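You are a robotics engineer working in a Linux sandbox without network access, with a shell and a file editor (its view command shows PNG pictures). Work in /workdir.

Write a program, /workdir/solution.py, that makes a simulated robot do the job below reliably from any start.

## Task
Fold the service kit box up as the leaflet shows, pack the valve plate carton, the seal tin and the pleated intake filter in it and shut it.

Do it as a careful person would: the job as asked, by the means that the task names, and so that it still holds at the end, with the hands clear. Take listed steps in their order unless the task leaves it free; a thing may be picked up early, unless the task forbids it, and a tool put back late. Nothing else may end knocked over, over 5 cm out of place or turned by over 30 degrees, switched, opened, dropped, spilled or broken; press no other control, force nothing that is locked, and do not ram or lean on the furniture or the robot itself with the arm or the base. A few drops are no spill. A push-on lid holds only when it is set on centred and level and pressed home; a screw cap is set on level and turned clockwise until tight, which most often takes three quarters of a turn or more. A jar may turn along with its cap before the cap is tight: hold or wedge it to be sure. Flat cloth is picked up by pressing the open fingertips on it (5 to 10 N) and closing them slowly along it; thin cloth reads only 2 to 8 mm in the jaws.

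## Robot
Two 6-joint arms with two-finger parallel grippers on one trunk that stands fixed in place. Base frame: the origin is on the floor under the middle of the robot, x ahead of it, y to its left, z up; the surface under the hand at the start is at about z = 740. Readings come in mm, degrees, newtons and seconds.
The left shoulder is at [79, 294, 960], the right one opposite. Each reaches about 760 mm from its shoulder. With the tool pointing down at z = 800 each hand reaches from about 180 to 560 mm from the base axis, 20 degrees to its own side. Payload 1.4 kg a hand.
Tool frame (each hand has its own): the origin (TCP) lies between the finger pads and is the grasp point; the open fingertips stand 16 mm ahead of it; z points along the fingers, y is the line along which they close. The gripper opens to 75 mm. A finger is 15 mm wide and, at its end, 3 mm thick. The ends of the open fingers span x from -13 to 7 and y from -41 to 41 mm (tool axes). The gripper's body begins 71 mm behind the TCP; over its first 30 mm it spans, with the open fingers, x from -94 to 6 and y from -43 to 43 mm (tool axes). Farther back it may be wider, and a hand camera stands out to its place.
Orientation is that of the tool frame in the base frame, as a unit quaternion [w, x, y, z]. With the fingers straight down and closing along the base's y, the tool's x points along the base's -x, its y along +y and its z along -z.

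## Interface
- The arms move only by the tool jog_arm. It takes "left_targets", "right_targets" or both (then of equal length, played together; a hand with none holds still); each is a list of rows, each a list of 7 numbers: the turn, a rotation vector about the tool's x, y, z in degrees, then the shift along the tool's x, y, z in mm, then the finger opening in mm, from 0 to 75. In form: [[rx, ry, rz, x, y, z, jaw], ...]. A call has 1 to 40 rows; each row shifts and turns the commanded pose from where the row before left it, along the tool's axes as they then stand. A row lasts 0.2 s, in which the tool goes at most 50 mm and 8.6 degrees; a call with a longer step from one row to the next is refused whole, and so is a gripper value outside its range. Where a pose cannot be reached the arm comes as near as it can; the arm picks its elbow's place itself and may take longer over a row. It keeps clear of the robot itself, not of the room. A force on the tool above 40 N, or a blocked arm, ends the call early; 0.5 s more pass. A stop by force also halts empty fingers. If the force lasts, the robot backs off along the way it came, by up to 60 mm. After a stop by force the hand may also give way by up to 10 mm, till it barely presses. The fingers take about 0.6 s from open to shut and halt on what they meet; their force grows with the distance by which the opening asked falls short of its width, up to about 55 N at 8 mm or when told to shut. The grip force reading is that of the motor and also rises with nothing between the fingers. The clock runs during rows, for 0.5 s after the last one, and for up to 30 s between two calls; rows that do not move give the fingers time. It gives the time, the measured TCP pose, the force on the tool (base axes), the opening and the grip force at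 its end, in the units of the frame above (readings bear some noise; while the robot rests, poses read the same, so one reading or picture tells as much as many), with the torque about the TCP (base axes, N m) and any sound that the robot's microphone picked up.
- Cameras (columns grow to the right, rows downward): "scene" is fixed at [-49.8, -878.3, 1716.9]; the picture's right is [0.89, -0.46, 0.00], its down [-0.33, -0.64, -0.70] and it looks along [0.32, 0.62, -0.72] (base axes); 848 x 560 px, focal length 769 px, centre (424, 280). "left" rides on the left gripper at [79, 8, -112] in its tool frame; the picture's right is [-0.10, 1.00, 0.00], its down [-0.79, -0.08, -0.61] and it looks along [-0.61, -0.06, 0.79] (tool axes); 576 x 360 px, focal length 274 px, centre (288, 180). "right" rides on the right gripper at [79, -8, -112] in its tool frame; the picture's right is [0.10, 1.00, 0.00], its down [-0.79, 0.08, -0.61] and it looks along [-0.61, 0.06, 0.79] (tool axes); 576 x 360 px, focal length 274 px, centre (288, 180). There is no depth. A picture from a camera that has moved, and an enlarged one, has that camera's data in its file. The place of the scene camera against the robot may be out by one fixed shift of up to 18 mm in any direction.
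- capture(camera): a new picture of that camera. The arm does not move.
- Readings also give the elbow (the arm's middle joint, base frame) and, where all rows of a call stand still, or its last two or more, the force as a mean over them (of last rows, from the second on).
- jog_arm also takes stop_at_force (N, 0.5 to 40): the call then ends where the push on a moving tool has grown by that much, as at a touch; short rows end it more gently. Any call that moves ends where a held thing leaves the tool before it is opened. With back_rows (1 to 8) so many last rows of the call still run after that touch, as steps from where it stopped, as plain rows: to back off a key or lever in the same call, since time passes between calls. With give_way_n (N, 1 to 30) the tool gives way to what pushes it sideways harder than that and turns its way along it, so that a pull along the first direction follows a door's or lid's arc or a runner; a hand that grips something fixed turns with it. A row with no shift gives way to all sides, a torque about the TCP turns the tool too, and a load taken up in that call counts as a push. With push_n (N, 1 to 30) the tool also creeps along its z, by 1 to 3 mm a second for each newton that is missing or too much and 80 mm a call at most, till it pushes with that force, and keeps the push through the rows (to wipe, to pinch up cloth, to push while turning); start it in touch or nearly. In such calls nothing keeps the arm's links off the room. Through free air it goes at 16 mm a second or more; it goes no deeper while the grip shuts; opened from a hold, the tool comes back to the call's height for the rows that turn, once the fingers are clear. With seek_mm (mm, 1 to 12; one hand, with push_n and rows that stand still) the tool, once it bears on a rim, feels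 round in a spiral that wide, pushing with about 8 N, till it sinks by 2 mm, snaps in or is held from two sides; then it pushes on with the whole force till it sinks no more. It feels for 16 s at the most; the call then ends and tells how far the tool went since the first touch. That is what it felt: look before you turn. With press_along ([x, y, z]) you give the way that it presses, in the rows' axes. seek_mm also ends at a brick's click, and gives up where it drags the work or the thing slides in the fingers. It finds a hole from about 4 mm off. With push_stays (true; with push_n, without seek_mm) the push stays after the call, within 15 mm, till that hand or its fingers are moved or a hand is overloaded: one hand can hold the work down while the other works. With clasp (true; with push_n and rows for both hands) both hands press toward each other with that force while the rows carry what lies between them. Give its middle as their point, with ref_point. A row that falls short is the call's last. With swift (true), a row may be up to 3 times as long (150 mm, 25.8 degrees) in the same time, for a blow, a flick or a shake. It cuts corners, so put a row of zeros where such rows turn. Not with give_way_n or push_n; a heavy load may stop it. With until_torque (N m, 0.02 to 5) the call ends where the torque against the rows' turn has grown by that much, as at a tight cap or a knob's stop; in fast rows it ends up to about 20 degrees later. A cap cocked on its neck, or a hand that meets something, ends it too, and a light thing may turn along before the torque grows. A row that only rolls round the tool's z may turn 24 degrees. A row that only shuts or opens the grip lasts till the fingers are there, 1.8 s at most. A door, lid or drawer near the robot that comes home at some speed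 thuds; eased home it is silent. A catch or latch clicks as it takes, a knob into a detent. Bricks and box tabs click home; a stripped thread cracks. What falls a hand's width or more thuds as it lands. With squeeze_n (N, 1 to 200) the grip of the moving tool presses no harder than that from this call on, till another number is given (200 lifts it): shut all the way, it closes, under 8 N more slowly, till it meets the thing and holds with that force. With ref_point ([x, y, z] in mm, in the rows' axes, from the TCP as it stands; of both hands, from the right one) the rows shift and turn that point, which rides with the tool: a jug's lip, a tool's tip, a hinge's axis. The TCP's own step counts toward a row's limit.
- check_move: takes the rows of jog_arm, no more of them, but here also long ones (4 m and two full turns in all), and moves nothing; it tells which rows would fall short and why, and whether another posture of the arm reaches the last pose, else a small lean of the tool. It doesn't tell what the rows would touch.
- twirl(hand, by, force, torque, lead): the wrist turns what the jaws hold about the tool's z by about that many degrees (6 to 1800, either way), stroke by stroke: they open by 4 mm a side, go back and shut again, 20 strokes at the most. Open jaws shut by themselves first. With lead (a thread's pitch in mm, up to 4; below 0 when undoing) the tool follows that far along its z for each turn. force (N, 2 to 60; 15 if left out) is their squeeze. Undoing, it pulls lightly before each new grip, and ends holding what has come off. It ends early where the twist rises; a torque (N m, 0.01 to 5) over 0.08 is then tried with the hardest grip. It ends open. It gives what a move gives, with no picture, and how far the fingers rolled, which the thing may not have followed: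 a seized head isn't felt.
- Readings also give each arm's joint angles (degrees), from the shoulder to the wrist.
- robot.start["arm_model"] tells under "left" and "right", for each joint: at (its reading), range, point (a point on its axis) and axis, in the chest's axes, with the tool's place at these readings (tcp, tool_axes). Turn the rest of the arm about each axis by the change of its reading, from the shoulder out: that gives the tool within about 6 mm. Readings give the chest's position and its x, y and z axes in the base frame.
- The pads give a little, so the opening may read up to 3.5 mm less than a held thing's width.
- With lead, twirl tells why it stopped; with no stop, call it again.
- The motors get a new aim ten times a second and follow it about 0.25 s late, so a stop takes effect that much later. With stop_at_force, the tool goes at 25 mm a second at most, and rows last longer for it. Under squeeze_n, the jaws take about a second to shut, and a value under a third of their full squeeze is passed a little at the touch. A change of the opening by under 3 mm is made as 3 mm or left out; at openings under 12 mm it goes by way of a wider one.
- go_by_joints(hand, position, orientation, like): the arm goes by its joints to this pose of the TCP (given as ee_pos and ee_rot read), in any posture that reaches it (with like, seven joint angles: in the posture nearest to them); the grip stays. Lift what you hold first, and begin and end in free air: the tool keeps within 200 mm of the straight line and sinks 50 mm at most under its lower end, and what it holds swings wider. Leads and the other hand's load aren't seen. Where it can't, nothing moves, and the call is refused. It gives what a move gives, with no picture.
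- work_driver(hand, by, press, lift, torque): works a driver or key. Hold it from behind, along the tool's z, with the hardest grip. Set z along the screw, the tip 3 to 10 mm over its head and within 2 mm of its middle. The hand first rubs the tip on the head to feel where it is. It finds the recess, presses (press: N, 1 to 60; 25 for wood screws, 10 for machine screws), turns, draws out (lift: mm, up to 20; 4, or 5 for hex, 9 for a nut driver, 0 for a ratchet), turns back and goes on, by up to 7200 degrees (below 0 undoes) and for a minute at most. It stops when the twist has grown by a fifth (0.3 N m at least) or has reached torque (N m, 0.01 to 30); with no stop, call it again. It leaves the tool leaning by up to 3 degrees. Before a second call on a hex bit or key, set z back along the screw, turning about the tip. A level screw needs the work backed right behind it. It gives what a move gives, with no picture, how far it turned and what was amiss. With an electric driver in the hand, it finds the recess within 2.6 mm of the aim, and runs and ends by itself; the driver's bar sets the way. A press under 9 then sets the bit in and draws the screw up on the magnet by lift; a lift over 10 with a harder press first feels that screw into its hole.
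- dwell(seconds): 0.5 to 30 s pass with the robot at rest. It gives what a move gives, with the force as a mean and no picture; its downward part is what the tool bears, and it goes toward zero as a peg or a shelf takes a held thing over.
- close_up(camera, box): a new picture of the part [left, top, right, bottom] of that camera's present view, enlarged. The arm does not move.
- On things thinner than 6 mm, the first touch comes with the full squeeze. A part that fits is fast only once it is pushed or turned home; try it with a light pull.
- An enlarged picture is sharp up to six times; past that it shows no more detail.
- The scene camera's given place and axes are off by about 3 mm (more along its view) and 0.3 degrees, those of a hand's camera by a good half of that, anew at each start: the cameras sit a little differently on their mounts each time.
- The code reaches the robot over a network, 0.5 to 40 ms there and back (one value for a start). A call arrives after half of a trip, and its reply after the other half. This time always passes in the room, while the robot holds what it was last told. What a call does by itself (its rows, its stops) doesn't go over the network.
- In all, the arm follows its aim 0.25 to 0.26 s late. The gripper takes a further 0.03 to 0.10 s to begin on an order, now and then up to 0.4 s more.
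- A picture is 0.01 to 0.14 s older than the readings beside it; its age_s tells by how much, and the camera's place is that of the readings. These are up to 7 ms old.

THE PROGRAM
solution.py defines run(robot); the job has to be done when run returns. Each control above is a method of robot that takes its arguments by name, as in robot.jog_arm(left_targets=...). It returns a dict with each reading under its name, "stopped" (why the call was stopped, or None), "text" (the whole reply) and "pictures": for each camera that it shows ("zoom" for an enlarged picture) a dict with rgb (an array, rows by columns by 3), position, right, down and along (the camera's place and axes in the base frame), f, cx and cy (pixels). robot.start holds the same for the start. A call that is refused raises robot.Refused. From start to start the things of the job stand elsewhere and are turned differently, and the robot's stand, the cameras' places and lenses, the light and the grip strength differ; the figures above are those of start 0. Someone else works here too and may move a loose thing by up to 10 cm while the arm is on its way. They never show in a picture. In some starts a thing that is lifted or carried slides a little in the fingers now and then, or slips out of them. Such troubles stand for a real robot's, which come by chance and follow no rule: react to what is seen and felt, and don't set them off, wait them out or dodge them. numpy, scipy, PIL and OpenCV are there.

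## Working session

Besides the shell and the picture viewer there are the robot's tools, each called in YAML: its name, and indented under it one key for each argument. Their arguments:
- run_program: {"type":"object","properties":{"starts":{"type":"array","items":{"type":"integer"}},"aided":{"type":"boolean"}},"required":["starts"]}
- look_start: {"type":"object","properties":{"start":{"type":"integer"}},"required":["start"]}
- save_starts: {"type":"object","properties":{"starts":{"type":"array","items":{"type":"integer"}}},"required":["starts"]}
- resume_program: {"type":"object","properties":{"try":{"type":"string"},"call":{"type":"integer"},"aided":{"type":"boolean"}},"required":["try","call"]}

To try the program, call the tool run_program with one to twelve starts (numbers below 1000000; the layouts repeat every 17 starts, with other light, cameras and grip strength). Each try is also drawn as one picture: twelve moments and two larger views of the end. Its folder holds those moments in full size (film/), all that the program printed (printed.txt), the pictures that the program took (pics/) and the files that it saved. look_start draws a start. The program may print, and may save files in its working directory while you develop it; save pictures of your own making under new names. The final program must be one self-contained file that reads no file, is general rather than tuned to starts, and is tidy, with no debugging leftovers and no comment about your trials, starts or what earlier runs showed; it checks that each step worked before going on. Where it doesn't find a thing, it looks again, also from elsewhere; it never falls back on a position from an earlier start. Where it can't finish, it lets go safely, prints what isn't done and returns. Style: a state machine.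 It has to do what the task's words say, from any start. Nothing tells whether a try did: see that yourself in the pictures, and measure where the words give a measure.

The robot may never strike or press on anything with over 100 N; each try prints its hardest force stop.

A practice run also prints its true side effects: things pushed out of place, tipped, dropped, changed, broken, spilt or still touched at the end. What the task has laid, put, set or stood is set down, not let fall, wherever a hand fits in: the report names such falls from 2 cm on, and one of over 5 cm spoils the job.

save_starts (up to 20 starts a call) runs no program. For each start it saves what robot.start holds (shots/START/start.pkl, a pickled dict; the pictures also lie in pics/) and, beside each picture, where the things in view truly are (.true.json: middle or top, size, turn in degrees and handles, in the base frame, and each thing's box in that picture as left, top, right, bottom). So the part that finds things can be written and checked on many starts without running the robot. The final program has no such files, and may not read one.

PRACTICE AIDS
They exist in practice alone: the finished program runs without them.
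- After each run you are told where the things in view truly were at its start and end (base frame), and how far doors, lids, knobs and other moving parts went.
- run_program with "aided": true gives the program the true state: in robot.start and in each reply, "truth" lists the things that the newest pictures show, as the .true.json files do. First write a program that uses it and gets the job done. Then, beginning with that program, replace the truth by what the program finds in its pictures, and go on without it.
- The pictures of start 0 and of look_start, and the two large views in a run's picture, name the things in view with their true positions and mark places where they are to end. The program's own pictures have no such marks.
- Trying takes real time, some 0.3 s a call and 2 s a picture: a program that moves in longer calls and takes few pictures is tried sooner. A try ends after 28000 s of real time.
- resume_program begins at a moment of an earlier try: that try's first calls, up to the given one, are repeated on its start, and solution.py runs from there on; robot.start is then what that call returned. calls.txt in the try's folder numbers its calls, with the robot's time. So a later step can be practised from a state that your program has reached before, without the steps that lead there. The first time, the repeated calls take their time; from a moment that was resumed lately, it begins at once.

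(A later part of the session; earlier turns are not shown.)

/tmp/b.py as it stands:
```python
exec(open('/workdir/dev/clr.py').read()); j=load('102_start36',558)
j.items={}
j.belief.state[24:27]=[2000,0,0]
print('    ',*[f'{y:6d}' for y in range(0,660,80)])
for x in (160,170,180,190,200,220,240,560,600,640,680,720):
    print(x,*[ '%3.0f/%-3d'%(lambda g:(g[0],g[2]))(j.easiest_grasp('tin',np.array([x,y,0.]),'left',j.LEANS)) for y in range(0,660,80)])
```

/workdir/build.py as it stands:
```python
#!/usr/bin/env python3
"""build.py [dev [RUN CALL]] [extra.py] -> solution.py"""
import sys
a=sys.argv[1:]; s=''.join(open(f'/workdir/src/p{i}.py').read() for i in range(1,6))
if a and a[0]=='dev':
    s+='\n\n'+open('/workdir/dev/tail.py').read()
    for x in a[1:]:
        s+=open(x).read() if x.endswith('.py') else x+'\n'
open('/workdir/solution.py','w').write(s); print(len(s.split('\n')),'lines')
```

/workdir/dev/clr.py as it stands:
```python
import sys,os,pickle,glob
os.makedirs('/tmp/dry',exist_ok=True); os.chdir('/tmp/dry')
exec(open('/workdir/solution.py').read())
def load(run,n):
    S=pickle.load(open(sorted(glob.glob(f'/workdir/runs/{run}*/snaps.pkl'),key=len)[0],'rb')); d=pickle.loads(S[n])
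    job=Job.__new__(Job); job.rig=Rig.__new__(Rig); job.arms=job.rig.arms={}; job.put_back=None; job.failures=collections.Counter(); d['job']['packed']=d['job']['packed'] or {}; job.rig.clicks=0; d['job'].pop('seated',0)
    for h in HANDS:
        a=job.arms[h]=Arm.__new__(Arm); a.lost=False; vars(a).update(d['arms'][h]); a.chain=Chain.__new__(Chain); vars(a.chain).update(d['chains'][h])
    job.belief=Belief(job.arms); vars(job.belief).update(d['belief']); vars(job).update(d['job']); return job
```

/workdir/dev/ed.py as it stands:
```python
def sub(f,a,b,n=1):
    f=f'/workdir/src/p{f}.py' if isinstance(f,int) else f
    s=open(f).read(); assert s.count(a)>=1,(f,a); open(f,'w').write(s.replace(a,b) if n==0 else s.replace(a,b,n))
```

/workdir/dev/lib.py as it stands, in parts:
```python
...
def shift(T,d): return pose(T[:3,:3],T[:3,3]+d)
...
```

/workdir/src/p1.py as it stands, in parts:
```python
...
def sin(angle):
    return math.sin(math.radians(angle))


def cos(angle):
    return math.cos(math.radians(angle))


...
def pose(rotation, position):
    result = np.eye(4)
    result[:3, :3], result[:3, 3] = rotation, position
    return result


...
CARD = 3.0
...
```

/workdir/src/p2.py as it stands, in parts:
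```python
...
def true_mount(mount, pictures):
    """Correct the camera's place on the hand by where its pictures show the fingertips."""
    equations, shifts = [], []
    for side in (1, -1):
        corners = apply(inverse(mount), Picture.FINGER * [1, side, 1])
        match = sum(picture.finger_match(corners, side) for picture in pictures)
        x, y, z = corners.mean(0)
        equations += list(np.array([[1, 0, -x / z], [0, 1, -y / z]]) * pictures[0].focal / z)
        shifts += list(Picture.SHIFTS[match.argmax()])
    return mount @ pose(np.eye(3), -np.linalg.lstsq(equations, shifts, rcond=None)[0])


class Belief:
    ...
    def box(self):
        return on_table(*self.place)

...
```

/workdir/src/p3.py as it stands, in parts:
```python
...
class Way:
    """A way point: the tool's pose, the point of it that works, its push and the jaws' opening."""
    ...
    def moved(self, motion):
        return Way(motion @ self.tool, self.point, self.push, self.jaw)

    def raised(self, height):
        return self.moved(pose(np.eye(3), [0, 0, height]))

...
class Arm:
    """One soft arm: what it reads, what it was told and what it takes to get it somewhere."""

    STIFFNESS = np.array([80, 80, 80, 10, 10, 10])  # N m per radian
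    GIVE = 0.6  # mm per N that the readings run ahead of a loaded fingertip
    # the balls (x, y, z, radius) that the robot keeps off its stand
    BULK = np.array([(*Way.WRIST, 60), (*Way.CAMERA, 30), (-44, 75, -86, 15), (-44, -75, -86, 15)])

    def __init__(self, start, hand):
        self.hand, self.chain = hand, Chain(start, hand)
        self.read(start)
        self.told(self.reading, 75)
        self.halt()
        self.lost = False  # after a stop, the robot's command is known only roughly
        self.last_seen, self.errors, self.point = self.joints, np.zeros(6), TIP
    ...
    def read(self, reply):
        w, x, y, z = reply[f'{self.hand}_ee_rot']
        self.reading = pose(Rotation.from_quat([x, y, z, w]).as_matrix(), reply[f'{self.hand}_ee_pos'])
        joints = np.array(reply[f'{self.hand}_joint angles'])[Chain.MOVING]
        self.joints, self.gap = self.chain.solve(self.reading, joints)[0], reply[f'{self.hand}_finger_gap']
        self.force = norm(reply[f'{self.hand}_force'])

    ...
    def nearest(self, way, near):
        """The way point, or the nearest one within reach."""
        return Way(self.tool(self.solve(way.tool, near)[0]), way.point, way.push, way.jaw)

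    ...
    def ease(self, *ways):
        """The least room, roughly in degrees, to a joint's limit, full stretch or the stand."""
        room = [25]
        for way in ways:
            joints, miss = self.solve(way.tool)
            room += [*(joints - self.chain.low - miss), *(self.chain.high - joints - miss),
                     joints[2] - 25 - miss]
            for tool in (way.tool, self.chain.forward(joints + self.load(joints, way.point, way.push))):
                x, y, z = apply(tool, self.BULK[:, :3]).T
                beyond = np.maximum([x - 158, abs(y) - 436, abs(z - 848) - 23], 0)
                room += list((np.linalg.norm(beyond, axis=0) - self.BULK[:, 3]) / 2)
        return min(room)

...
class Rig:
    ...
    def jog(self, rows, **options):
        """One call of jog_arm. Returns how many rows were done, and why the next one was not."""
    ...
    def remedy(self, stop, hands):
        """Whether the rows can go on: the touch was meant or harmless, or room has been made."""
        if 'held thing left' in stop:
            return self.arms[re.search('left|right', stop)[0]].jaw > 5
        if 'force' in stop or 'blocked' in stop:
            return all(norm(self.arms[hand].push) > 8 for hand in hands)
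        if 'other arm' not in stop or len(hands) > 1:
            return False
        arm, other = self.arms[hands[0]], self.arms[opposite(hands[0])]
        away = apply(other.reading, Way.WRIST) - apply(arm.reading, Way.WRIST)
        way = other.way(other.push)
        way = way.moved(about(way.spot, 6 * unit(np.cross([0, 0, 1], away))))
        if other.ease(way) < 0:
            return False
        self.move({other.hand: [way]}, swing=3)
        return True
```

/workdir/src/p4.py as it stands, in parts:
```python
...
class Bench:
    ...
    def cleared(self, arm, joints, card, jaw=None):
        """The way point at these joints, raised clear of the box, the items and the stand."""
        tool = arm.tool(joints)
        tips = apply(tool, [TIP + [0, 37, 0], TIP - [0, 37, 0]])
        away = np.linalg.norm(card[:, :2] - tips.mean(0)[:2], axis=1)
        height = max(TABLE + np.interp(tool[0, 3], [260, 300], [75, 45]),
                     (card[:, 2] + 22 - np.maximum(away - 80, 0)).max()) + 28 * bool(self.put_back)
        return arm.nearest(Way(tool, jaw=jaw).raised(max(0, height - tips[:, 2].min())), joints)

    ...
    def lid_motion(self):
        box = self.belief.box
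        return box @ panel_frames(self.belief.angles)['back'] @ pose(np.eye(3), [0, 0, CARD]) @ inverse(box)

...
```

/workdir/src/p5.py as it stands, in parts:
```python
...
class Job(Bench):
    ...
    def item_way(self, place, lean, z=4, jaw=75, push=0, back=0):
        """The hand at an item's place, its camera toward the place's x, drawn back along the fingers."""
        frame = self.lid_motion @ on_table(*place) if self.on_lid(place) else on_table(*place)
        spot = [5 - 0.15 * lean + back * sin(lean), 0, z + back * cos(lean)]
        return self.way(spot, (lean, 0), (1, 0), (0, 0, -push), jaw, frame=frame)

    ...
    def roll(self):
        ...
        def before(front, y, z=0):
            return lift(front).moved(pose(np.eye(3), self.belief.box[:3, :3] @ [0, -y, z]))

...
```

```bash
cd /workdir && python - <<'E'
exec(open('dev/ed.py').read())
sub(3,'''    # the balls (x, y, z, radius) that the robot keeps off its stand
    BULK = np.array([(*Way.WRIST, 60), (*Way.CAMERA, 30), (-44, 75, -86, 15), (-44, -75, -86, 15)])''',
'''    # the hand as balls (x, y, z, radius) that have to keep off the robot's stand
    BULK = np.array([(*Way.WRIST, 60), (*Way.CAMERA, 28), (-44, 75, -86, 15), (-44, -75, -86, 15),
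                     *itertools.product([0], (41, -41), (16, -15, -45), [9])])''')
sub(3,'abs(z - 848) - 23','abs(z - 836) - 35')
sub(3,'''        if 'other arm' not in stop or len(hands) > 1:''','''        if "robot's body" in stop:  # back away, or no later move could begin
            arm = self.arms[re.search('left|right', stop)[0]]
            self.jog([{arm.hand: (shift(25, 0, 0) @ arm.command, arm.jaw)}])
        if 'other arm' not in stop or len(hands) > 1:''')
sub(3,'self.moved(pose(np.eye(3), [0, 0, height]))','self.moved(shift(0, 0, height))')
sub(4,'''        return arm.nearest(Way(tool, jaw=jaw).raised(max(0, height - tips[:, 2].min())), joints)''',
'''        outward, _, upward = np.maximum([190, 0, height] - tips.min(0), 0)
        return arm.nearest(Way(shift(outward, 0, upward) @ tool, jaw=jaw), joints)''')
sub(4,'''pose(np.eye(3), [0, 0, CARD])''','shift(0, 0, CARD)')
sub(5,'''moved(pose(np.eye(3), self.belief.box[:3, :3] @ [0, -y, z]))''','moved(shift(*self.belief.box[:3, :3] @ [0, -y, z]))')
sub(2,'''pose(np.eye(3), -np.linalg.lstsq(equations, shifts, rcond=None)[0])''','shift(*-np.linalg.lstsq(equations, shifts, rcond=None)[0])')
sub(5,'''        spot = [5 - 0.15 * lean + back * sin(lean), 0, z + back * cos(lean)]
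''','''        spot = [5 - 0.15 * lean + back * sin(lean), 0, z + max(0, -10 - lean / 2) + back * cos(lean)]
''')
E
grep -n "np.eye(3)" src/*.py; sed -n 1,100p src/p1.py
```

```text
src/p3.py:18:    BODY = np.vstack([RIM + [0, 0, -71], RIM + [0, 0, -105], CAMERA + 25 * np.r_[np.eye(3), -np.eye(3)]])
"""Fold the service kit box, pack the carton, the tin and the filter in it and shut it.

Lengths are in mm, angles in degrees and forces in N. The box's frame lies on the table under the
middle of its bottom, with +y toward the lid and -y toward the front wall.
"""
import collections
import contextlib
import copy
import itertools
import math
import re

import cv2
import numpy as np
from scipy.spatial.distance import cdist
from scipy.spatial.transform import Rotation

HANDS = ('left', 'right')
TABLE = 740.0
TIP = np.array([0, 0, 16.0])  # the fingertips' middle in the tool frame


class Trouble(Exception):
    """A step did not go as planned."""


def require(ok, why):
    if not ok:
        raise Trouble(why)


# ---------------------------------------------------------------- geometry

def sin(angle):
    return math.sin(math.radians(angle))


def cos(angle):
    return math.cos(math.radians(angle))


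def slope(rise, run):
    return math.degrees(math.atan2(rise, run))


def wrap(angle):
    return (angle + 180) % 360 - 180


def norm(v):
    return float(np.linalg.norm(v))


def unit(v):
    return np.asarray(v, float) / norm(v)


def turn(rotvec):
    return Rotation.from_rotvec(np.radians(rotvec)).as_matrix()


def turn_between(a, b):
    """The rotation vector from pose a to pose b, in a's axes."""
    return np.degrees(Rotation.from_matrix(a[:3, :3].T @ b[:3, :3]).as_rotvec())


def pose(rotation, position):
    result = np.eye(4)
    result[:3, :3], result[:3, 3] = rotation, position
    return result


def pose_from_axes(axes, position):
    return pose(Rotation.from_matrix(np.column_stack(axes)).as_matrix(), position)


def on_table(x, y, yaw):
    return pose(turn([0, 0, yaw]), [x, y, TABLE])


def place_of(frame):
    return np.array([*frame[:2, 3], slope(frame[1, 0], frame[0, 0])])


def about(point, rotvec):
    rotation = turn(rotvec)
    return pose(rotation, point - rotation @ np.asarray(point, float))


def inverse(frame):
    return pose(frame[:3, :3].T, -frame[:3, :3].T @ frame[:3, 3])


def apply(frame, points):
    return np.asarray(points, float) @ frame[:3, :3].T + frame[:3, 3]


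def blend(a, b, t):
    return pose(a[:3, :3] @ turn(t * turn_between(a, b)), a[:3, 3] + t * (b[:3, 3] - a[:3, 3]))
```

```bash
cd /workdir && python - <<'E'
import re
exec(open('dev/ed.py').read())
for i in (2,3,4,5):
    s=open(f'src/p{i}.py').read(); s=re.sub(r'(?<![\w.])shift\(','translation(',s); open(f'src/p{i}.py','w').write(s)
sub(1,'''def on_table(x, y, yaw):''','''def translation(*step):
    return pose(np.eye(3), step)


def on_table(x, y, yaw):''')
E
python build.py dev; cat dev/dry.py | tail -25; python /tmp/b.py | head -8
```

```text
1991 lines
            s.t+=.2
        s.t+=.5
        if worst:
            out('   !!',worst)
            for k,v in worst.items(): key=(LAST[0],k); s.warn[key]=min(v,s.warn.get(key,999))
        return s.reply()
    def dwell(s,seconds): s.t+=seconds; return s.reply()
    def capture(s,camera): r=s.reply(); r['pictures'][camera]=s.start['pictures'][camera]; return r
    def close_up(s,**k): return s.reply()
LAST=['']
def require(ok,why):
    if not ok and ('reach' in why or 'get to' in why): raise Trouble(why)
def upd(s,p,wide=False):
    p.joints=s.arms[p.hand].joints
    if not s.found: t=Dev.truth['service kit box']; s.state[s.PLACE]=*np.add(t['centre'][:2],OFF),t['yaw']; s.found=True
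    return True
def sight(s,name):
    t=Dev.truth.get(LONG[name],dict(centre=[350,300],yaw=0)); return [(Dev.job.items.get(name,np.array([*t['centre'][:2],t['yaw']])),100)]
def nx(s,real=Job.next_state):
    st=real(s); LAST[0]=st and ' '.join(map(str,[st[0].__name__,*st[1:]])); s.bare[8:55,:]=s.bare[55:115,:]=True; SEQ.append(LAST[0]); return st
Belief.update=upd; Picture.sightings=sight; true_mount=lambda m,p:m; Job.next_state=nx; Arm.GIVE=0; Arm.learn_friction=lambda s,b:None
OFF=[float(x) for x in sys.argv[2:4]] or [0,0]
for st in sys.argv[1].split(','):
    Dev.n=0; Dev.truth={}; Dev.shown={}; Dev.states=0; SEQ=[]; f=Fake(st); print('==',st,end=' '); run(f)
    print('  ',[x for x in SEQ if x and re.match('move|drag|pry side',x)]); print('  ',' ; '.join(f'{a}: {b} {v}' for (a,b),v in f.warn.items()))
          0     80    160    240    320    400    480    560    640
160   1/-35   1/-35   1/-35   1/-35   0/-35   0/-35   2/0    25/15   25/15 
170   2/-35   2/-35   2/-35   2/-35   1/-35   1/-35   3/0    24/15   25/15 
180   4/-35   4/-35   4/-35   4/-35   4/-35   3/-35   8/0    25/15   25/15 
190   8/-35   8/-35   8/-35   8/-35   7/-35   6/-35   8/0    25/15   25/15 
200  11/-35  11/-35  11/-35  11/-35  11/-35  11/-35  10/0    25/15   25/15 
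220  20/-35  20/-35  20/-35  19/-35  20/-35  19/-35  15/0    25/15   25/15 
240  25/-35  25/-35  25/-35  25/-35  21/-25   8/15   24/0    25/15   25/15 
```

```bash
cd /workdir && ls && wc -l src/*.py && python build.py dev && (time python dev/dry.py 0,1,2,3,4,5,6,7,8 > /tmp/dry_a.txt 2>&1 &  python dev/dry.py 9,10,11,12,13,14,15,16 > /tmp/dry_b.txt 2>&1; wait); tail -n 60 /tmp/dry_a.txt; tail -n 60 /tmp/dry_b.txt
```

```text
bak
build.py
dev
mont.py
pics
runs
shots
solution.py
src
start0
v
  233 src/p1.py
  412 src/p2.py
  322 src/p3.py
  211 src/p4.py
  711 src/p5.py
 1889 total
1991 lines
== 0 end: calls 471 clock 724.40000000002 states 27
   ['move_aside filter', 'pry side- right', 'drag side- right', 'pry side+ right']
   shut: r J4 1
== 1 end: calls 485 clock 742.8000000000225 states 28
   ['move_aside tin', 'move_aside filter', 'pry side- right', 'drag side- right', 'pry side+ right']
   shut: r J4 1
== 2 end: calls 501 clock 792.8000000000309 states 29
   ['move_aside carton', 'pry side- left', 'move_aside filter', 'drag side- left', 'pry side+ right', 'move_aside tin']
   shut: r J4 1
== 3 end: calls 478 clock 727.5000000000205 states 28
   ['move_aside carton', 'pry side+ right', 'drag side+ right', 'pry side- right', 'drag side- right']
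   turn_ear front 1: l J6 1 ; shut: r J4 1
== 4 end: calls 464 clock 715.5000000000186 states 27
   ['pry side+ left', 'drag side+ right', 'pry side- right', 'drag side- right']
   turn_ear front 1: l J6 1 ; shut: r J4 1
== 5 end: calls 464 clock 710.100000000018 states 27
   ['pry side+ right', 'drag side+ right', 'pry side- right', 'drag side- right']
   turn_ear front 1: l J6 1 ; shut: r J4 1
== 6 end: calls 479 clock 734.6000000000213 states 28
   ['move_aside filter', 'pry side+ right', 'drag side+ right', 'pry side- right', 'drag side- right']
   turn_ear front 1: l J6 1 ; shut: r J4 1
== 7 end: calls 470 clock 723.7000000000199 states 27
   ['move_aside carton', 'pry side- right', 'drag side- right', 'pry side+ right']
   shut: r J4 1
== 8 end: calls 479 clock 735.600000000021 states 28
   ['move_aside filter', 'pry side+ right', 'drag side+ right', 'pry side- right', 'drag side- right']
   turn_ear front 1: l J6 1 ; shut: r J4 1
== 9 end: calls 485 clock 753.4000000000253 states 28
   ['move_aside filter', 'pry side- right', 'drag side- right', 'pry side+ right', 'move_aside tin']
   shut: r J4 1
== 10 end: calls 485 clock 751.8000000000239 states 28
   ['move_aside tin', 'move_aside filter', 'pry side- right', 'drag side- right', 'pry side+ right']
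   shut: r J4 1
== 11 end: calls 488 clock 761.7000000000255 states 28
   ['move_aside tin', 'move_aside filter', 'pry side+ right', 'drag side+ right', 'pry side- left']
   shut: l J4 1
== 12 end: calls 479 clock 730.2000000000203 states 28
   ['move_aside tin', 'pry side+ right', 'drag side+ right', 'pry side- right', 'drag side- right']
   turn_ear front 1: l J6 1 ; shut: r J4 1
== 13 end: calls 487 clock 744.6000000000228 states 28
   ['move_aside tin', 'move_aside filter', 'pry side+ right', 'drag side+ left', 'pry side- left']
   shut: l J4 1
== 14 end: calls 464 clock 713.1000000000183 states 27
   ['pry side+ right', 'drag side+ right', 'pry side- right', 'drag side- right']
   turn_ear front 1: l J6 1 ; shut: r J4 1
== 15 end: calls 464 clock 721.1000000000198 states 27
   ['pry side+ left', 'drag side+ right', 'pry side- right', 'drag side- right']
   turn_ear front 1: l J6 1 ; shut: r J4 1
== 16 end: calls 464 clock 712.9000000000186 states 27
   ['pry side+ right', 'drag side+ right', 'pry side- right', 'drag side- right']
   turn_ear front 1: l J6 1 ; shut: r J4 1
real	5m15.636s
user	5m0.951s
sys	0m2.592s
```

```bash
cd /workdir && cat src/p5.py
```

```text
# ---------------------------------------------------------------- the job

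class Job(Bench):
    """The state machine: each state does one step, and the next is chosen by what is then known."""

    # the room that folding takes, in the box's frame
    ROOM = both_halves([(100, -215), (150, -135), (150, 250), (70, 315)])
    SLOTS = {'carton': (33, 2), 'tin': (-36, 30), 'filter': (-36, -28)}  # x toward the robot
    LEANS = 15, 25, 0, -12, -25, -35, 38  # of a hand that takes an item, toward its camera
    BOX_LEANS = LEANS[:2]  # those that fit into the box
    FLAT = 8  # a panel under this angle leaves no room for a fingertip
    # kind: where along its crease, the hand's lean, tilt and opening, bend so far, enough at rest
    FOLDS = {'side': (42, 15, 6, 75, 124, 76), 'wing': (212, 24, 6, 36, 165, 92),
             'flap': (0, 0, 18, 36, 90, 45)}
    PRY_AT = {'side': 55, 'wing': 200, 'flap': 0}

    def __init__(self, robot):
        super().__init__(robot)
        self.failures = collections.Counter()  # by the arguments of the step that failed

    @property
    def seated(self):
        """Whether both tabs of the double wall have clicked home."""
        return self.rig.clicks >= 2

    def next_state(self):
        """The next step and its arguments, or None when all is done."""
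        if not self.surveyed:
            return self.survey,
        angle = self.belief.angles
        if self.packed or self.seated and angle['back'] > 17:
            if angle['back'] < 65 and not self.at_home(False):
                return self.drag, *self.easiest_drag(['side+', 'side-'])
            for name in ITEMS:
                if name in self.items:
                    if self.in_box(self.items[name]):
                        return self.note_packed, name
                    return self.pack if self.handy(name, self.items[name], 5) else self.move_aside, name
                if name not in self.packed:
                    return self.survey,
            return None if angle['back'] > 82 and angle['lid'] > 84 else (self.shut,)
        for name, place in self.items.items():
            if self.clearance(name, place) < 0:
                return self.move_aside, name
        low = [name for name in ('side+', 'side-') if angle[name] < self.FOLDS['side'][-1]]
        if len(low) < 2 and not self.at_home(bool(low) or self.seated):
            return self.drag, *self.easiest_drag({'side+', 'side-'} - set(low))
        if low:
            name, hand = self.easiest_side(low)
            return self.pry if angle[name] < self.FLAT else self.fold, name, hand
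        for end, enough in (('back', 82), ('front', 70)):
            for sign in (-self.near, self.near):
                if angle[signed(f'{end} ear', sign)] < enough:
                    return self.turn_ear, end, sign
        if not self.seated:
            if angle['inner'] > 12 or angle['front'] > 30:
                return self.seat if angle['front'] > 80 and angle['inner'] > 70 else self.roll,
            return self.hook if angle['top'] > 35 else self.curl if angle['front'] > 10 else self.rock,
        names = signed('wing', self.near), signed('wing', -self.near), 'flap'
        for name in names:
            if angle[name] < self.FLAT:
                return self.pry, name, self.rear
        for name in names:
            if angle[name] < self.FOLDS[name[:4]][-1]:
                return self.fold, name, self.rear
        return self.tip,

    def run(self):
        tries = collections.Counter()
        while state := self.next_state():
            step, *arguments = state
            tries[state] += 1
            if tries[state] > 7:
                print('Not done: no success with', step.__name__, *arguments, '-', self.left_to_do())
                break
            try:
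                step(*arguments)
            except Trouble as trouble:
                print(step.__name__, *arguments, 'failed:', trouble)
                self.failures[tuple(arguments)] += 1
                self.recover()
        self.withdraw()

    def left_to_do(self):
        loose = [name for name in ITEMS if name not in self.packed]
        return 'the box is not shut' + (f'; not packed: {", ".join(loose)}' if loose else '')

    def withdraw(self):
        """Set down what is held, let go and take the hands away, last one that holds the card down."""
        for _ in range(3 * bool(self.put_back)):
            with contextlib.suppress(Trouble):
                self.put_back()
                break
        self.put_back = None
        for hand in sorted(HANDS, key=lambda hand: self.doing[hand] is not None) * 2:
            with contextlib.suppress(Trouble):
                if self.doing[hand] is None:
                    arm = self.arms[hand]
                    self.go(hand, arm.way(jaw=min(75, arm.gap + 20)), rest=2, squeeze_n=200)
                self.park(hand)

    def recover(self):
        self.withdraw()
        self.belief.disturb(10, 4)
        if self.seated:
            self.expect_locked()
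        with contextlib.suppress(Trouble):
            self.survey()

    # ------------------------------------------------------------ the items

    def clearance(self, name, place):
        """How far an item there is from the room that the box takes, now and on its way home."""
        corners = [apply(on_table(*box), at_height(self.ROOM, 0)) for box in (self.belief.place, self.home)]
        room = cv2.convexHull(np.vstack(corners)[:, :2].astype('f4'))
        outline = apply(on_table(*place), at_height(ITEMS[name][0], 0))
        return -max(cv2.pointPolygonTest(room, (x, y), True) for x, y, _ in outline)

    def item_way(self, place, lean, z=4, jaw=75, push=0, back=0):
        """The hand at an item's place, its camera toward the place's x, drawn back along the fingers."""
        frame = self.lid_motion @ on_table(*place) if self.on_lid(place) else on_table(*place)
        spot = [5 - 0.15 * lean + back * sin(lean), 0, z + max(0, -10 - lean / 2) + back * cos(lean)]
        return self.way(spot, (lean, 0), (1, 0), (0, 0, -push), jaw, frame=frame)

    def easiest_grasp(self, name, place, hand, leans, any_turn=False):
        """The ease, turned place and lean of the best grasp of an item at that place."""
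        others = [other[:2] for key, other in self.items.items() if key != name]
        grasps = []
        for yaw in (0, 180, *(range(10, 360, 20) if any_turn or name != 'carton' else ())):
            turned = place + [0, 0, yaw]
            fingers = apply(on_table(*turned), [(-8, 43, 0), (-8, -43, 0)])[:, :2]
            room = min([norm(finger - other) - 35 for finger in fingers for other in others] + [25])
            for lean in leans:
                ways = [self.item_way(turned, lean, z, back=back) for z, back in ((4, 0), (4, 80), (40, 40))]
                grasps.append((min(self.arms[hand].ease(*ways), room), turned, lean))
        return max(grasps, key=lambda grasp: min(grasp[0], 8 * grasp[0]) - abs(grasp[2] - 15) / 3)

    def handy(self, name, place, least):
        """Whether an item there can be taken in a grasp that also fits into the box."""
        return self.easiest_grasp(name, place, hand_for(place), self.BOX_LEANS)[0] > least

    def sight(self, name, hand, place, lean, back=80):
        """Look at an item from just above a grasp, and note where it is."""
        self.park(opposite(hand))
        self.fly(hand, self.item_way(place, lean, back=back))
        picture = self.rig.picture(hand)
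        self.belief.update(picture)
        seen = [found for found, _ in self.sightings(picture, name) if norm((found - place)[:2]) < 150]
        require(seen, f'the {name} is not where it was')
        self.items[name] = seen[0]

    def inspect(self, name):
        """Look at an item from close by. Returns the hand that does."""
        hand = hand_for(self.items[name])
        self.sight(name, hand, *self.easiest_grasp(name, self.items[name], hand, self.LEANS, True)[1:])
        return hand

    def pick(self, name, hand, leans):
        """Take an item up. Returns the hand's lean."""
        _, place, lean = self.easiest_grasp(name, self.items[name], hand, leans)
        for _ in range(4):
            self.sight(name, hand, place, lean, 45)
            error = self.items[name] - place
            error[2] = wrap(2 * error[2]) / 2 * (name == 'carton')
            place = place + error
            if norm(error[:2]) > 25 or abs(error[2]) > 15:
                _, place, lean = self.easiest_grasp(name, place, hand, leans)
            elif norm(error[:2]) < 10:
                break
        else:
            raise Trouble(f'the {name} does not keep its place')
        self.go(hand, self.item_way(place, lean, back=32), rest=2)
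        self.rig.settle(hand)
        self.go(hand, self.item_way(place, lean), speed=10, rest=1)
        gap = self.rig.grip(hand, 0, 15)
        require(abs(gap - ITEMS[name][2] + 2) < 6, f'the fingers missed the {name}')
        self.put_back = lambda: self.set_down(name, hand, place, lean)
        self.go(hand, self.item_way(place, lean, 20, 0), self.item_way(place, lean, 20, 0, back=45))
        return lean

    def set_down(self, name, hand, place, lean):
        """Carry the item to a place on the table or in the box, lower it and let go."""
        arm, width, boxed = self.arms[hand], ITEMS[name][2], self.in_box(place)

        def way(z, jaw=0, push=0):
            return self.item_way(place, lean, z + CARD * boxed, jaw, push)

        require(arm.gap > width - 8, f'the {name} has slipped out')
        self.fly(hand, way(59 if boxed else 25), speed=28)
        self.rig.settle(hand)
        self.go(hand, way(12), speed=9)
        self.go(hand, way(2, push=3), speed=4, rest=1)
        require(arm.gap > width - 8, f'the {name} has slipped out')
        require(arm.spot[2] < way(28).spot[2], f'the {name} rests on something')
        self.put_back, jaw = None, arm.gap + 11
        self.rig.grip(hand, jaw)
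        self.go(hand, way(30, jaw), way(72, jaw), speed=15)
        self.go(hand, way(88, 75), rest=2)

    def free_places(self, name, hand, least):
        """The nearest places on a hand's side, on bare mat and clear of the box's room and the items."""
        bare = cv2.morphologyEx(self.bare.astype('u1'), cv2.MORPH_CLOSE, np.ones((9, 9)))
        margin = 10 * cv2.distanceTransform(np.pad(bare, 1), cv2.DIST_L2, 3)[1:-1, 1:-1]
        others = [other[:2] for key, other in self.items.items() if key != name]
        places = [np.array([x, y, 0]) for x, y, _ in self.GRID[::2, ::2][margin[::2, ::2] >= least]]
        places = [place for place in places if place[0] < 540 and hand_for(place) == hand
                  and self.clearance(name, place) > least - 37
                  and all(norm(other - place[:2]) > least + 35 for other in others)]
        return sorted(places, key=lambda place: norm((place - self.items[name])[:2]))[:50]

    def move_aside(self, name):
        """Move an item to a handy place outside the room that the folding takes."""
        def ease(option):
            return min(10, self.easiest_grasp(name, self.items[name], option[1], option[2:])[0])

        own = self.inspect(name)
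        options = itertools.product((55, 45), (own, opposite(own)), self.LEANS)
        for margin, hand, lean in sorted(options, key=ease, reverse=True):
            for place in self.free_places(name, hand, margin):
                ease_there, place, _ = self.easiest_grasp(name, place, hand, [lean])
                if ease_there > 8 and self.handy(name, place, 12):
                    self.pick(name, hand, [lean])
                    self.set_down(name, hand, place, lean)
                    self.items[name] = place
                    return
        raise Trouble(f'there is no free place for the {name}')

    def pack(self, name):
        hand, (x, y) = self.inspect(name), self.SLOTS[name]
        slot = pose(turn([0, 0, 90 * self.own_side(hand)]), [self.near * x, y, 0])
        lean = self.pick(name, hand, self.BOX_LEANS)
        self.hover(hand, self.item_way(place_of(self.belief.box @ slot), lean, 75, 0))
        place = place_of(self.belief.box @ slot)
        self.set_down(name, hand, place, lean)
        self.items[name] = place
        self.note_packed(name)
        self.look(hand)

    def note_packed(self, name):
        self.packed[name] = apply(inverse(self.belief.box), [*self.items.pop(name)[:2], TABLE])

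    # ------------------------------------------------------------ sides, wings and flap

    def station(self, name, hand, prying=False):
        along, lean = (self.PRY_AT[name[:4]], 0) if prying else self.FOLDS[name[:4]][:2]
        return Station(self, hand, name, along * self.own_side(hand), lean)

    def easiest_hold(self, name, hand):
        """The ease and the way of holding the bottom down clear of a hand that folds a side."""
        station, other = self.station(name, hand), opposite(hand)
        sweep = [station.way(r, z, 6, 1, 75) for r, z in ((58, 68), (45, 10), (20, 38), (-25, 30))]
        forearm = np.vstack([self.arms[hand].forearm(way) for way in sweep])
        ears = [apply(self.belief.box @ panel_frames({name: angle})[name],
                      [(133 * station.out[0], y, 0) for y in range(-127, 128, 10)])
                for angle in range(70, 140, 10)]

        def ease(hold):
            way = self.holding_way(other, hold, 3, 20)
            room = min(*map(way.room_from, sweep), way.room(np.vstack(ears)),
                       cdist(self.arms[other].forearm(way), forearm).min() - 120)
            reach = self.arms[other].ease(way, self.holding_way(other, hold, 75))
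            return min(reach, room - 12, 7) - hold.lean / 100

        holds = [Hold(x * self.near, y * self.own_side(other), lean, tilt, roll)
                 for roll in (0, 45) for y, lean in ((32, 26), (44, 26), (38, 35), (44, 44))
                 for tilt in (0, 12, -12, 24) for x in (8, 28)]
        hold = max(holds, key=ease)
        return ease(hold), hold

    def easiest_side(self, names):
        def ease(name, hand):
            flat, leaning = self.station(name, hand, True), self.station(name, hand)
            ways = [flat.way(-20, z, tilt, -1, 75) for z, tilt in ((3, 4), (25, 4), (3, -22))]
            ways += [leaning.way(r, z, 6, 1, 75) for r, z in ((60, 5), (60, 65), (-20, 27))]
            ease = min(self.arms[hand].ease(*ways), self.easiest_hold(name, hand)[0])
            return ease - 3 * self.failures[name, hand]

        return max(itertools.product(names, (self.rear, self.front)), key=lambda pair: ease(*pair))

    def pry(self, name, hand):
        """Pinch between a panel's edge and the card behind its crease, and tip the edge up."""
        station, arm = self.station(name, hand, True), self.arms[hand]
        width, r = station.width, station.width + 6 - 75
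        self.approach(hand, station.way(r, 25, 4, -1, 75))
        if self.belief.angles[name] >= self.FLAT:
            return
        self.go(hand, station.way(r, 9, 4, -1, 75), rest=2)
< truncated lines 290-421 >
...rst)})[name][:2, 1]
            lean, camera = (-12 * camera, -camera) if near else ((0, 0), camera)
            return self.way([*spot[:2], z], lean, camera, jaw=jaw)

        while first < now + 40 and self.arms[hand].ease(way(now)) < 3:
            first += 5
        self.approach(hand, way(now, 65, 44, self.belief.angles[side]), hold)
        wall, now = min(88, self.belief.angles[side] + 4), self.belief.angles[name]
        self.go(hand, way(now, 31, 44, wall), speed=15, rest=1)
        self.go(hand, way((now + max(now, first)) / 2, 31, 25, wall + 2))
        self.belief.doubt({name: (0, 100)})
        require(0.5 < self.rig.grip(hand, 0, 25) < 9, 'the fingers missed the ear')
        self.go(hand, *map(way, np.linspace(max(now, first), stop, 9)), swing=8, rest=2)
        self.rig.wait(4)
        require(self.arms[hand].gap > 0.5, 'the ear has slipped out')
        rest = 0.62 * (stop - 10)
        self.belief.expect({name: rest}, 2, sure=True)
        self.go(hand, *map(way, np.linspace(stop, rest + 3, 4)[1:]), *[way(rest + 3, 31, 30, wall)] * 3,
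                way(rest + 3, 70, 30, wall), swing=8, speed=20, squeeze_n=200)

    def rock(self):
        """Tip the box up by a front ear, so that the table bends the front wall's crease."""
        hand, sign = self.front, self.near

        def way(seat, tip=0, z=34, jaw=0, push=0):
            """seat presses the side upright and the ear's foot on the bottom."""
            motion = (about([0, -71.6, 0], [tip, 0, 0]) @ about([sign * 86.5, 0, 1.5], [0, -sign * seat, 0])
                      @ about([sign * 88, -68, 0], [0, 0, -0.3 * sign * seat]))
            tool = self.way([sign * 47, -72, z], frame=self.belief.box @ motion).tool
            return Way(tool, push=(0, 0, -push), jaw=jaw)

        self.approach(hand, way(0, z=74, jaw=40))
        self.go(hand, way(0, jaw=40), speed=15, rest=1)
        require(0.5 < self.rig.grip(hand, 0, 30) < 9, 'the fingers missed the ear')
        self.go(hand, way(14), way(14, push=8), swing=4, rest=1)
        self.belief.doubt({'front': (0, 45)})
        self.belief.disturb(4, 2)
        self.put_back = lambda: self.go(hand, way(14), speed=15, swing=4)
        for tip in (10, 20, 30, 38):
            self.go(hand, way(14, tip, push=8), speed=15, swing=3)
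        self.rig.wait(3)
        self.belief.expect({'front': 16}, 6)
        self.go(hand, *[way(14, tip, push=8) for tip in (30, 23, 15, 8, 0)], way(14), way(4),
                speed=20, swing=5, rest=1)
        self.put_back = None
        self.rig.grip(hand, 40)
        self.go(hand, way(4, z=84, jaw=40), rest=2)
        self.look(hand)

    def curl(self):
        """With the front wall held flat, bend the crease at its top."""
        hand = self.front

        def way(y, z, push=(0, 0), lean=34):
            return self.way([-10 * self.near, y, z], (0, -lean), push=(0, *push), jaw=0)

        self.approach(hand, way(-202, 45))
        if self.belief.angles['front'] <= 10:
            return
        self.go(hand, way(-187, 10), way(-164, 10), speed=12, rest=2)
        self.hold(self.rear, Hold(19 * self.near, -99, 28), 16)
        self.belief.doubt({'front': (0, 30), 'top': (0, 80)})
        self.go(hand, way(-156, 14, (2, 1)), way(-146, 24, (4, 2)), way(-134, 33, (5, 1)), speed=5)
        for y, z in ((-122, 37), (-112, 35), (-106, 32)):
            self.rig.track(hand, way(y, z, lean=38), 9)
        self.rig.wait(3)
        self.belief.expect({'front': 12, 'top': 60, 'inner': 3}, 5)
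        self.go(hand, way(-142, 34), way(-167, 25), speed=15)

    def hook(self):
        """Take the inner wall from above and bend it in; a pull keeps the softer crease from giving."""
        hand = self.front

        def way(angle, crease, along=12, jaw=0, pull=0):
            box, crease = self.belief.box, np.array([3 * self.near, *crease])
            tips = crease + along * np.array([0, -cos(angle), sin(angle)])
            tool = self.way(tips, (0, angle - 90)).tool @ about(TIP, [0, -26, 0])
            return Way(tool, apply(inverse(tool) @ box, crease), box[:3, :3] @ [0, -pull, -pull / 8], jaw)

        def resting(along, jaw):
            angle = self.belief.angles
            crease = apply(panel_frames(angle)['inner'], [0, -126.6, CARD / 2])[1:]
            return way(angle['front'] + angle['top'] + angle['inner'], crease, along, jaw)

        self.approach(hand, resting(75, 44), Hold(0, 150, 15))
        if self.belief.angles['top'] <= 35:
            return
        self.go(hand, resting(12, 44), speed=15, rest=1)
        require(0.5 < self.rig.grip(hand, 0, 30) < 9, 'the fingers missed the inner wall')
        self.rig.grip(hand, 0)
        self.belief.doubt({'front': (0, 30), 'top': (30, 80), 'inner': (0, 60)})
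        self.go(hand, way(88, (-120, 10), pull=8), swing=4)
        self.go(self.rear, self.arms[self.rear].way(self.belief.box[:3, :3] @ [0, 7, -23]))
        sweep = (100, 12), (110, 13), (118, 14.2), (125, 15.8), (131, 17.5), (137, 19)
        self.go(hand, *[way(angle, (-120, 10), pull=pull) for angle, pull in sweep], swing=2)
        self.rig.wait(2.5)
        self.belief.expect({'front': 8, 'top': 56, 'inner': 27}, 5)
        self.go(hand, way(110, (-121, 11), pull=8), resting(12, 0), swing=4, rest=1)
        self.rig.grip(hand, 44)
        self.go(hand, resting(75, 44), rest=2)

    def roll(self):
        """One fingertip raises the front wall, the other turns the inner wall down over the ears."""
        hand, arm = self.front, self.arms[self.front]

        def lift(front, force=0):
            wall, normal = np.array([[-cos(front), sin(front)], [-sin(front), -cos(front)]])
            y, z = (-71.6, 1.5) + np.interp(front, [10, 40, 85], [45, 40, 34]) * wall + 4 * normal
            return self.way([8 * self.near, y, max(z, 4)], (0, -36 - front / 12),
                            push=(0, *(-force * normal)), jaw=75, finger=(0, -1))

        def way(tip, other, push=(0, 0)):
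            run, rise = np.subtract(tip, other)
            return self.way([8 * self.near, *tip], (0, -slope(rise, run)), push=(0, *push),
                            jaw=math.hypot(run, rise), finger=(0, 1))

        def before(front, y, z=0):
            return lift(front).moved(translation(*self.belief.box[:3, :3] @ [0, -y, z]))

        self.approach(hand, before(10, 55, 66), Hold(25 * self.near, 14, 24))
        first = self.belief.angles['front']
        self.go(hand, before(first, 50, 18), before(first, 22), speed=15, rest=2)
        self.rig.settle(hand)
        self.belief.doubt({'front': (0, 90), 'top': (15, 75), 'inner': (20, 75)})
        self.go(hand, before(first, 6), lift(first + 5, 2), speed=5)
        self.go(hand, lift(first + 20, 4), speed=5)
        for front in np.arange(first + 35, 78, 15):
            self.rig.track(hand, lift(front), 8)
        self.rig.track(hand, lift(83), 8, tries=3)
        ahead = arm.push @ self.belief.box[:3, 1]
        self.go(hand, way((-39, 70), (-80, 34), (ahead, -1)), speed=5, squeeze_n=9)
        self.go(hand, way((-38, 56), (-79, 32), (ahead - 3, -4)), speed=5)
        for push in range(6, 20, 3):
            self.go(hand, way((-38, 40), (-78, 29), (0, -push)), speed=5, rest=1)
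            if arm.spot[2] < TABLE + 42:
                break
        self.go(hand, way((-44, 27), (-77, 24), (0, -8)), speed=5)
        self.go(hand, self.astride(-61, 20, 29, 8), self.astride(-61, 7, 28, 9), speed=4, rest=1)
        require(arm.spot[2] < TABLE + 24, 'the inner wall does not go down')
        self.pinch()

    def astride(self, y, z, jaw, push=0):
        return self.way([8 * self.near, y, z], (0, -3), push=(0, 0, -push), jaw=jaw)

    def pinch(self):
        """Squeeze the double wall shut. Then stroke it down, and squeeze till the tabs find their slots."""
        hand = self.front
        self.go(hand, self.astride(-63, 9, 27))
        self.rig.grip(hand, 0, 30)
        self.rig.grip(hand, 0)
        self.go(hand, self.astride(-69, 8, 0), rest=2)
        require(5 < self.arms[hand].gap < 12, 'the double wall does not shut')
        for _ in range(3):
            self.rig.grip(hand, 18)
            if self.seated:
                break
            self.go(hand, self.astride(-68, 16, 18))
            self.rig.grip(hand, 0, 12)
            self.go(hand, self.astride(-69, 8, 0, 20), speed=3, rest=1)
            self.rig.grip(hand, 0, 30)
            self.go(hand, self.astride(-69, 6, 0, 24), rest=3)
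            self.go(hand, self.astride(-69, 8, 0))
        self.rig.grip(hand, 36)
        self.go(hand, self.astride(-69, 90, 36))
        self.expect_locked()

    def expect_locked(self):
        walls = 'front', 'top', 'inner', 'side+', 'side-', 'front ear+', 'front ear-'
        self.belief.expect(dict.fromkeys(walls, 90), 2, sure=True)

    def seat(self):
        """Press on the double wall till its tabs click home; if they do not, pinch it again."""
        hand = self.front

        def way(z, push=0):
            return self.way([0, -65.5, z], camera=(0, -1), push=(0, 0, -push), jaw=0)

        self.approach(hand, way(80))
        self.go(hand, way(60), rest=2)
        self.rig.settle(hand)
        self.go(hand, way(52), way(52, 10), way(52, 22), speed=5, rest=3)
        self.go(hand, way(52), way(85))
        if not self.seated:
            self.hover(hand, self.astride(-63, 75, 40))
            self.go(hand, self.astride(-63, 9, 40), speed=12, rest=1)
            self.pinch()

    # ------------------------------------------------------------ back wall and lid

    def tip(self):
        """Tip the box over backward by its double wall, so that the table bends the back wall up."""
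        hand = self.rear

        def way(angle, load=1.0):
            box, down = self.belief.box, load * np.interp(angle, [0, 50], [4, 9])
            tool = self.way([0, -68, 25], frame=box @ about([0, 71.6, 1.5], [-angle, 0, 0])).tool
            return Way(tool, apply(inverse(tool) @ box, [0, 71.6 + 200 / down, 0]),
                       box[:3, :3] @ [0, 0.3 * down, -down])

        self.approach(hand, self.way([0, -68, 75], jaw=50))
        self.go(hand, self.way([0, -68, 25], jaw=50), speed=15, rest=1)
        require(6 < self.rig.grip(hand, 0, 30) < 13, 'the fingers missed the double wall')
        self.rig.grip(hand, 0)
        self.belief.doubt({'back': (0, 50)})
        self.belief.disturb(4, 2)
        self.put_back = lambda: self.go(hand, self.way([0, -68, 25]), speed=15, swing=4)
        for angle in (10, 25, 40, 55, 72):
            self.go(hand, way(angle), speed=15, swing=5)
        self.rig.wait(4)
        self.belief.expect({'back': 28, 'lid': 1}, 4)
        self.go(hand, *[way(angle, 0.4) for angle in (58, 43, 29, 14, 0)], speed=18, rest=1)
        self.go(hand, self.way([0, -68, 25]))
        self.put_back = None
        self.rig.grip(hand, 50)
        self.go(hand, self.way([0, -68, 90], jaw=50), rest=2)
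        self.look(hand)

    def behind(self, y, z, lean, push):
        """The open rear hand, its lower fingertip behind the back wall and its upper over the lid."""
        return self.way([0, y, z], (0, lean), push=(0, *push), jaw=58, finger=(0, 1))

    def shut(self):
        self.raise_back()
        self.tuck()
        self.park(self.rear)
        self.rig.wait(3)
        self.belief.expect({'back': 88, 'lid': 91, 'flap': 88, 'wing+': 92, 'wing-': 92}, 3)
        self.belief.disturb(8, 2)
        self.go(self.front, self.upright(300, 130 * self.near, 200), rest=2)
        self.look(self.front)

    def raise_back(self):
        """One hand pins the double wall; the other raises the back wall and leans the lid in."""
        def pin(y, z, push=(0, 0)):
            return self.way([0, y, z], (0, -42), push=(0, *push), jaw=0)

        self.approach(self.front, pin(-87, 85))
        self.go(self.front, pin(-66, 66), speed=20, rest=2)
        self.rig.settle(self.front)
        self.go(self.front, pin(-66, 53), pin(-66, 53, (0, -6)), speed=4, rest=1)
        self.go(self.front, pin(-66, 53, (3, -18)))
        require(self.arms[self.front].spot[2] > TABLE + 45, 'the finger slid off the double wall')
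        self.hover(self.rear, self.behind(290, 110, 56, (0, 0)))
        self.go(self.rear, self.behind(290, 20, 56, (0, 0)), speed=30, rest=1)
        self.belief.doubt({'back': (20, 92), 'lid': (0, 96)})
        path = (233, 20, 0), (193, 57, -1), (148, 46, -1), (108, 40, -3), (70, 38, -6)
        self.go(self.rear, *[self.behind(y, z, 56, (push, -1)) for y, z, push in path], speed=10)
        self.go(self.rear, self.behind(70, 37, 50, (-6, -3)), self.behind(71, 37, 46, (-3, -4)),
                speed=10, swing=3)
        self.go(self.front, pin(-66, 53), pin(-86, 68), pin(-126, 103), speed=15)

    def tuck(self):
        """One finger leads the lid down while the other turns the flap in behind the double wall."""
        front, rear = self.front, self.rear

        def way(y, z, lean, push=(0, 0)):
            return self.way([8 * self.near, y, z], (0, -lean), push=(0, *push), jaw=45, finger=(0, -1))

        def back(lean, push):
            return self.behind(71, 37, lean, (-push, -4))

        flap = panel_frames({'back': 90, 'lid': 63, 'flap': self.belief.angles['flap']})['flap']
        y, z = apply(flap, [0, 280, 0])[1:] + [-8, 1]
        lean = math.degrees(math.asin(np.clip((65.5 - 0.51 * y - z) / 45, -0.5, 0.7)))
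        self.go(front, way(-150, 165, 20), way(y, 165, lean), way(y, 135, lean))
        self.go(front, way(y, z, lean), speed=12, rest=2)
        self.rig.settle(front)
        self.belief.doubt({'flap': (10, 100)})
        self.rig.move({front: [way(y + 8, z - 1, lean, (1, 0)), way(-60, z - 4, 14, (2.5, 0)),
                               way(-53, 91, 15, (3.3, 0))],
                       rear: [back(46, 3), back(46, 5)]}, speed=5, rest=1)
        self.rig.track(front, way(-53, 91, 15), 4.5, tries=2, tolerance=3)
        push = self.arms[front].push @ self.belief.box[:3, 1]
        self.rig.move({front: [way(-54, 73, 14, (push, -1)), way(-55, 60, 10, (push, -2))],
                       rear: [back(42, 5), back(37, 5)]}, speed=6, rest=1)
        tucked = self.arms[front].spot[2] < TABLE + 72
        if tucked:
            self.rig.move({front: [way(-65, 61, 10, (1, -2)), way(-79, 62, 10, (0, -2))],
                           rear: [back(37, 3), back(37, 2)]}, speed=5)
            self.go(front, way(-77, 57, 3, (0, -4)), way(-75, 51, 1, (0, -8)), speed=5, rest=2)
            self.go(rear, self.behind(71, 37, 37, (0, 0)), self.behind(131, 67, 37, (0, 0)))
            self.go(front, way(-75, 51, 1), way(-90, 140, 1))
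        else:
            self.go(front, way(-70, 90, 15), way(-150, 165, 20), speed=12)
            self.go(rear, self.behind(71, 37, 46, (0, 0)), self.behind(200, 60, 56, (0, 0)), speed=12)
        self.belief.expect({'back': 75, 'lid': 65}, 10)
        require(tucked, 'the flap has caught on the double wall')


def run(robot):
    Job(robot).run()
```

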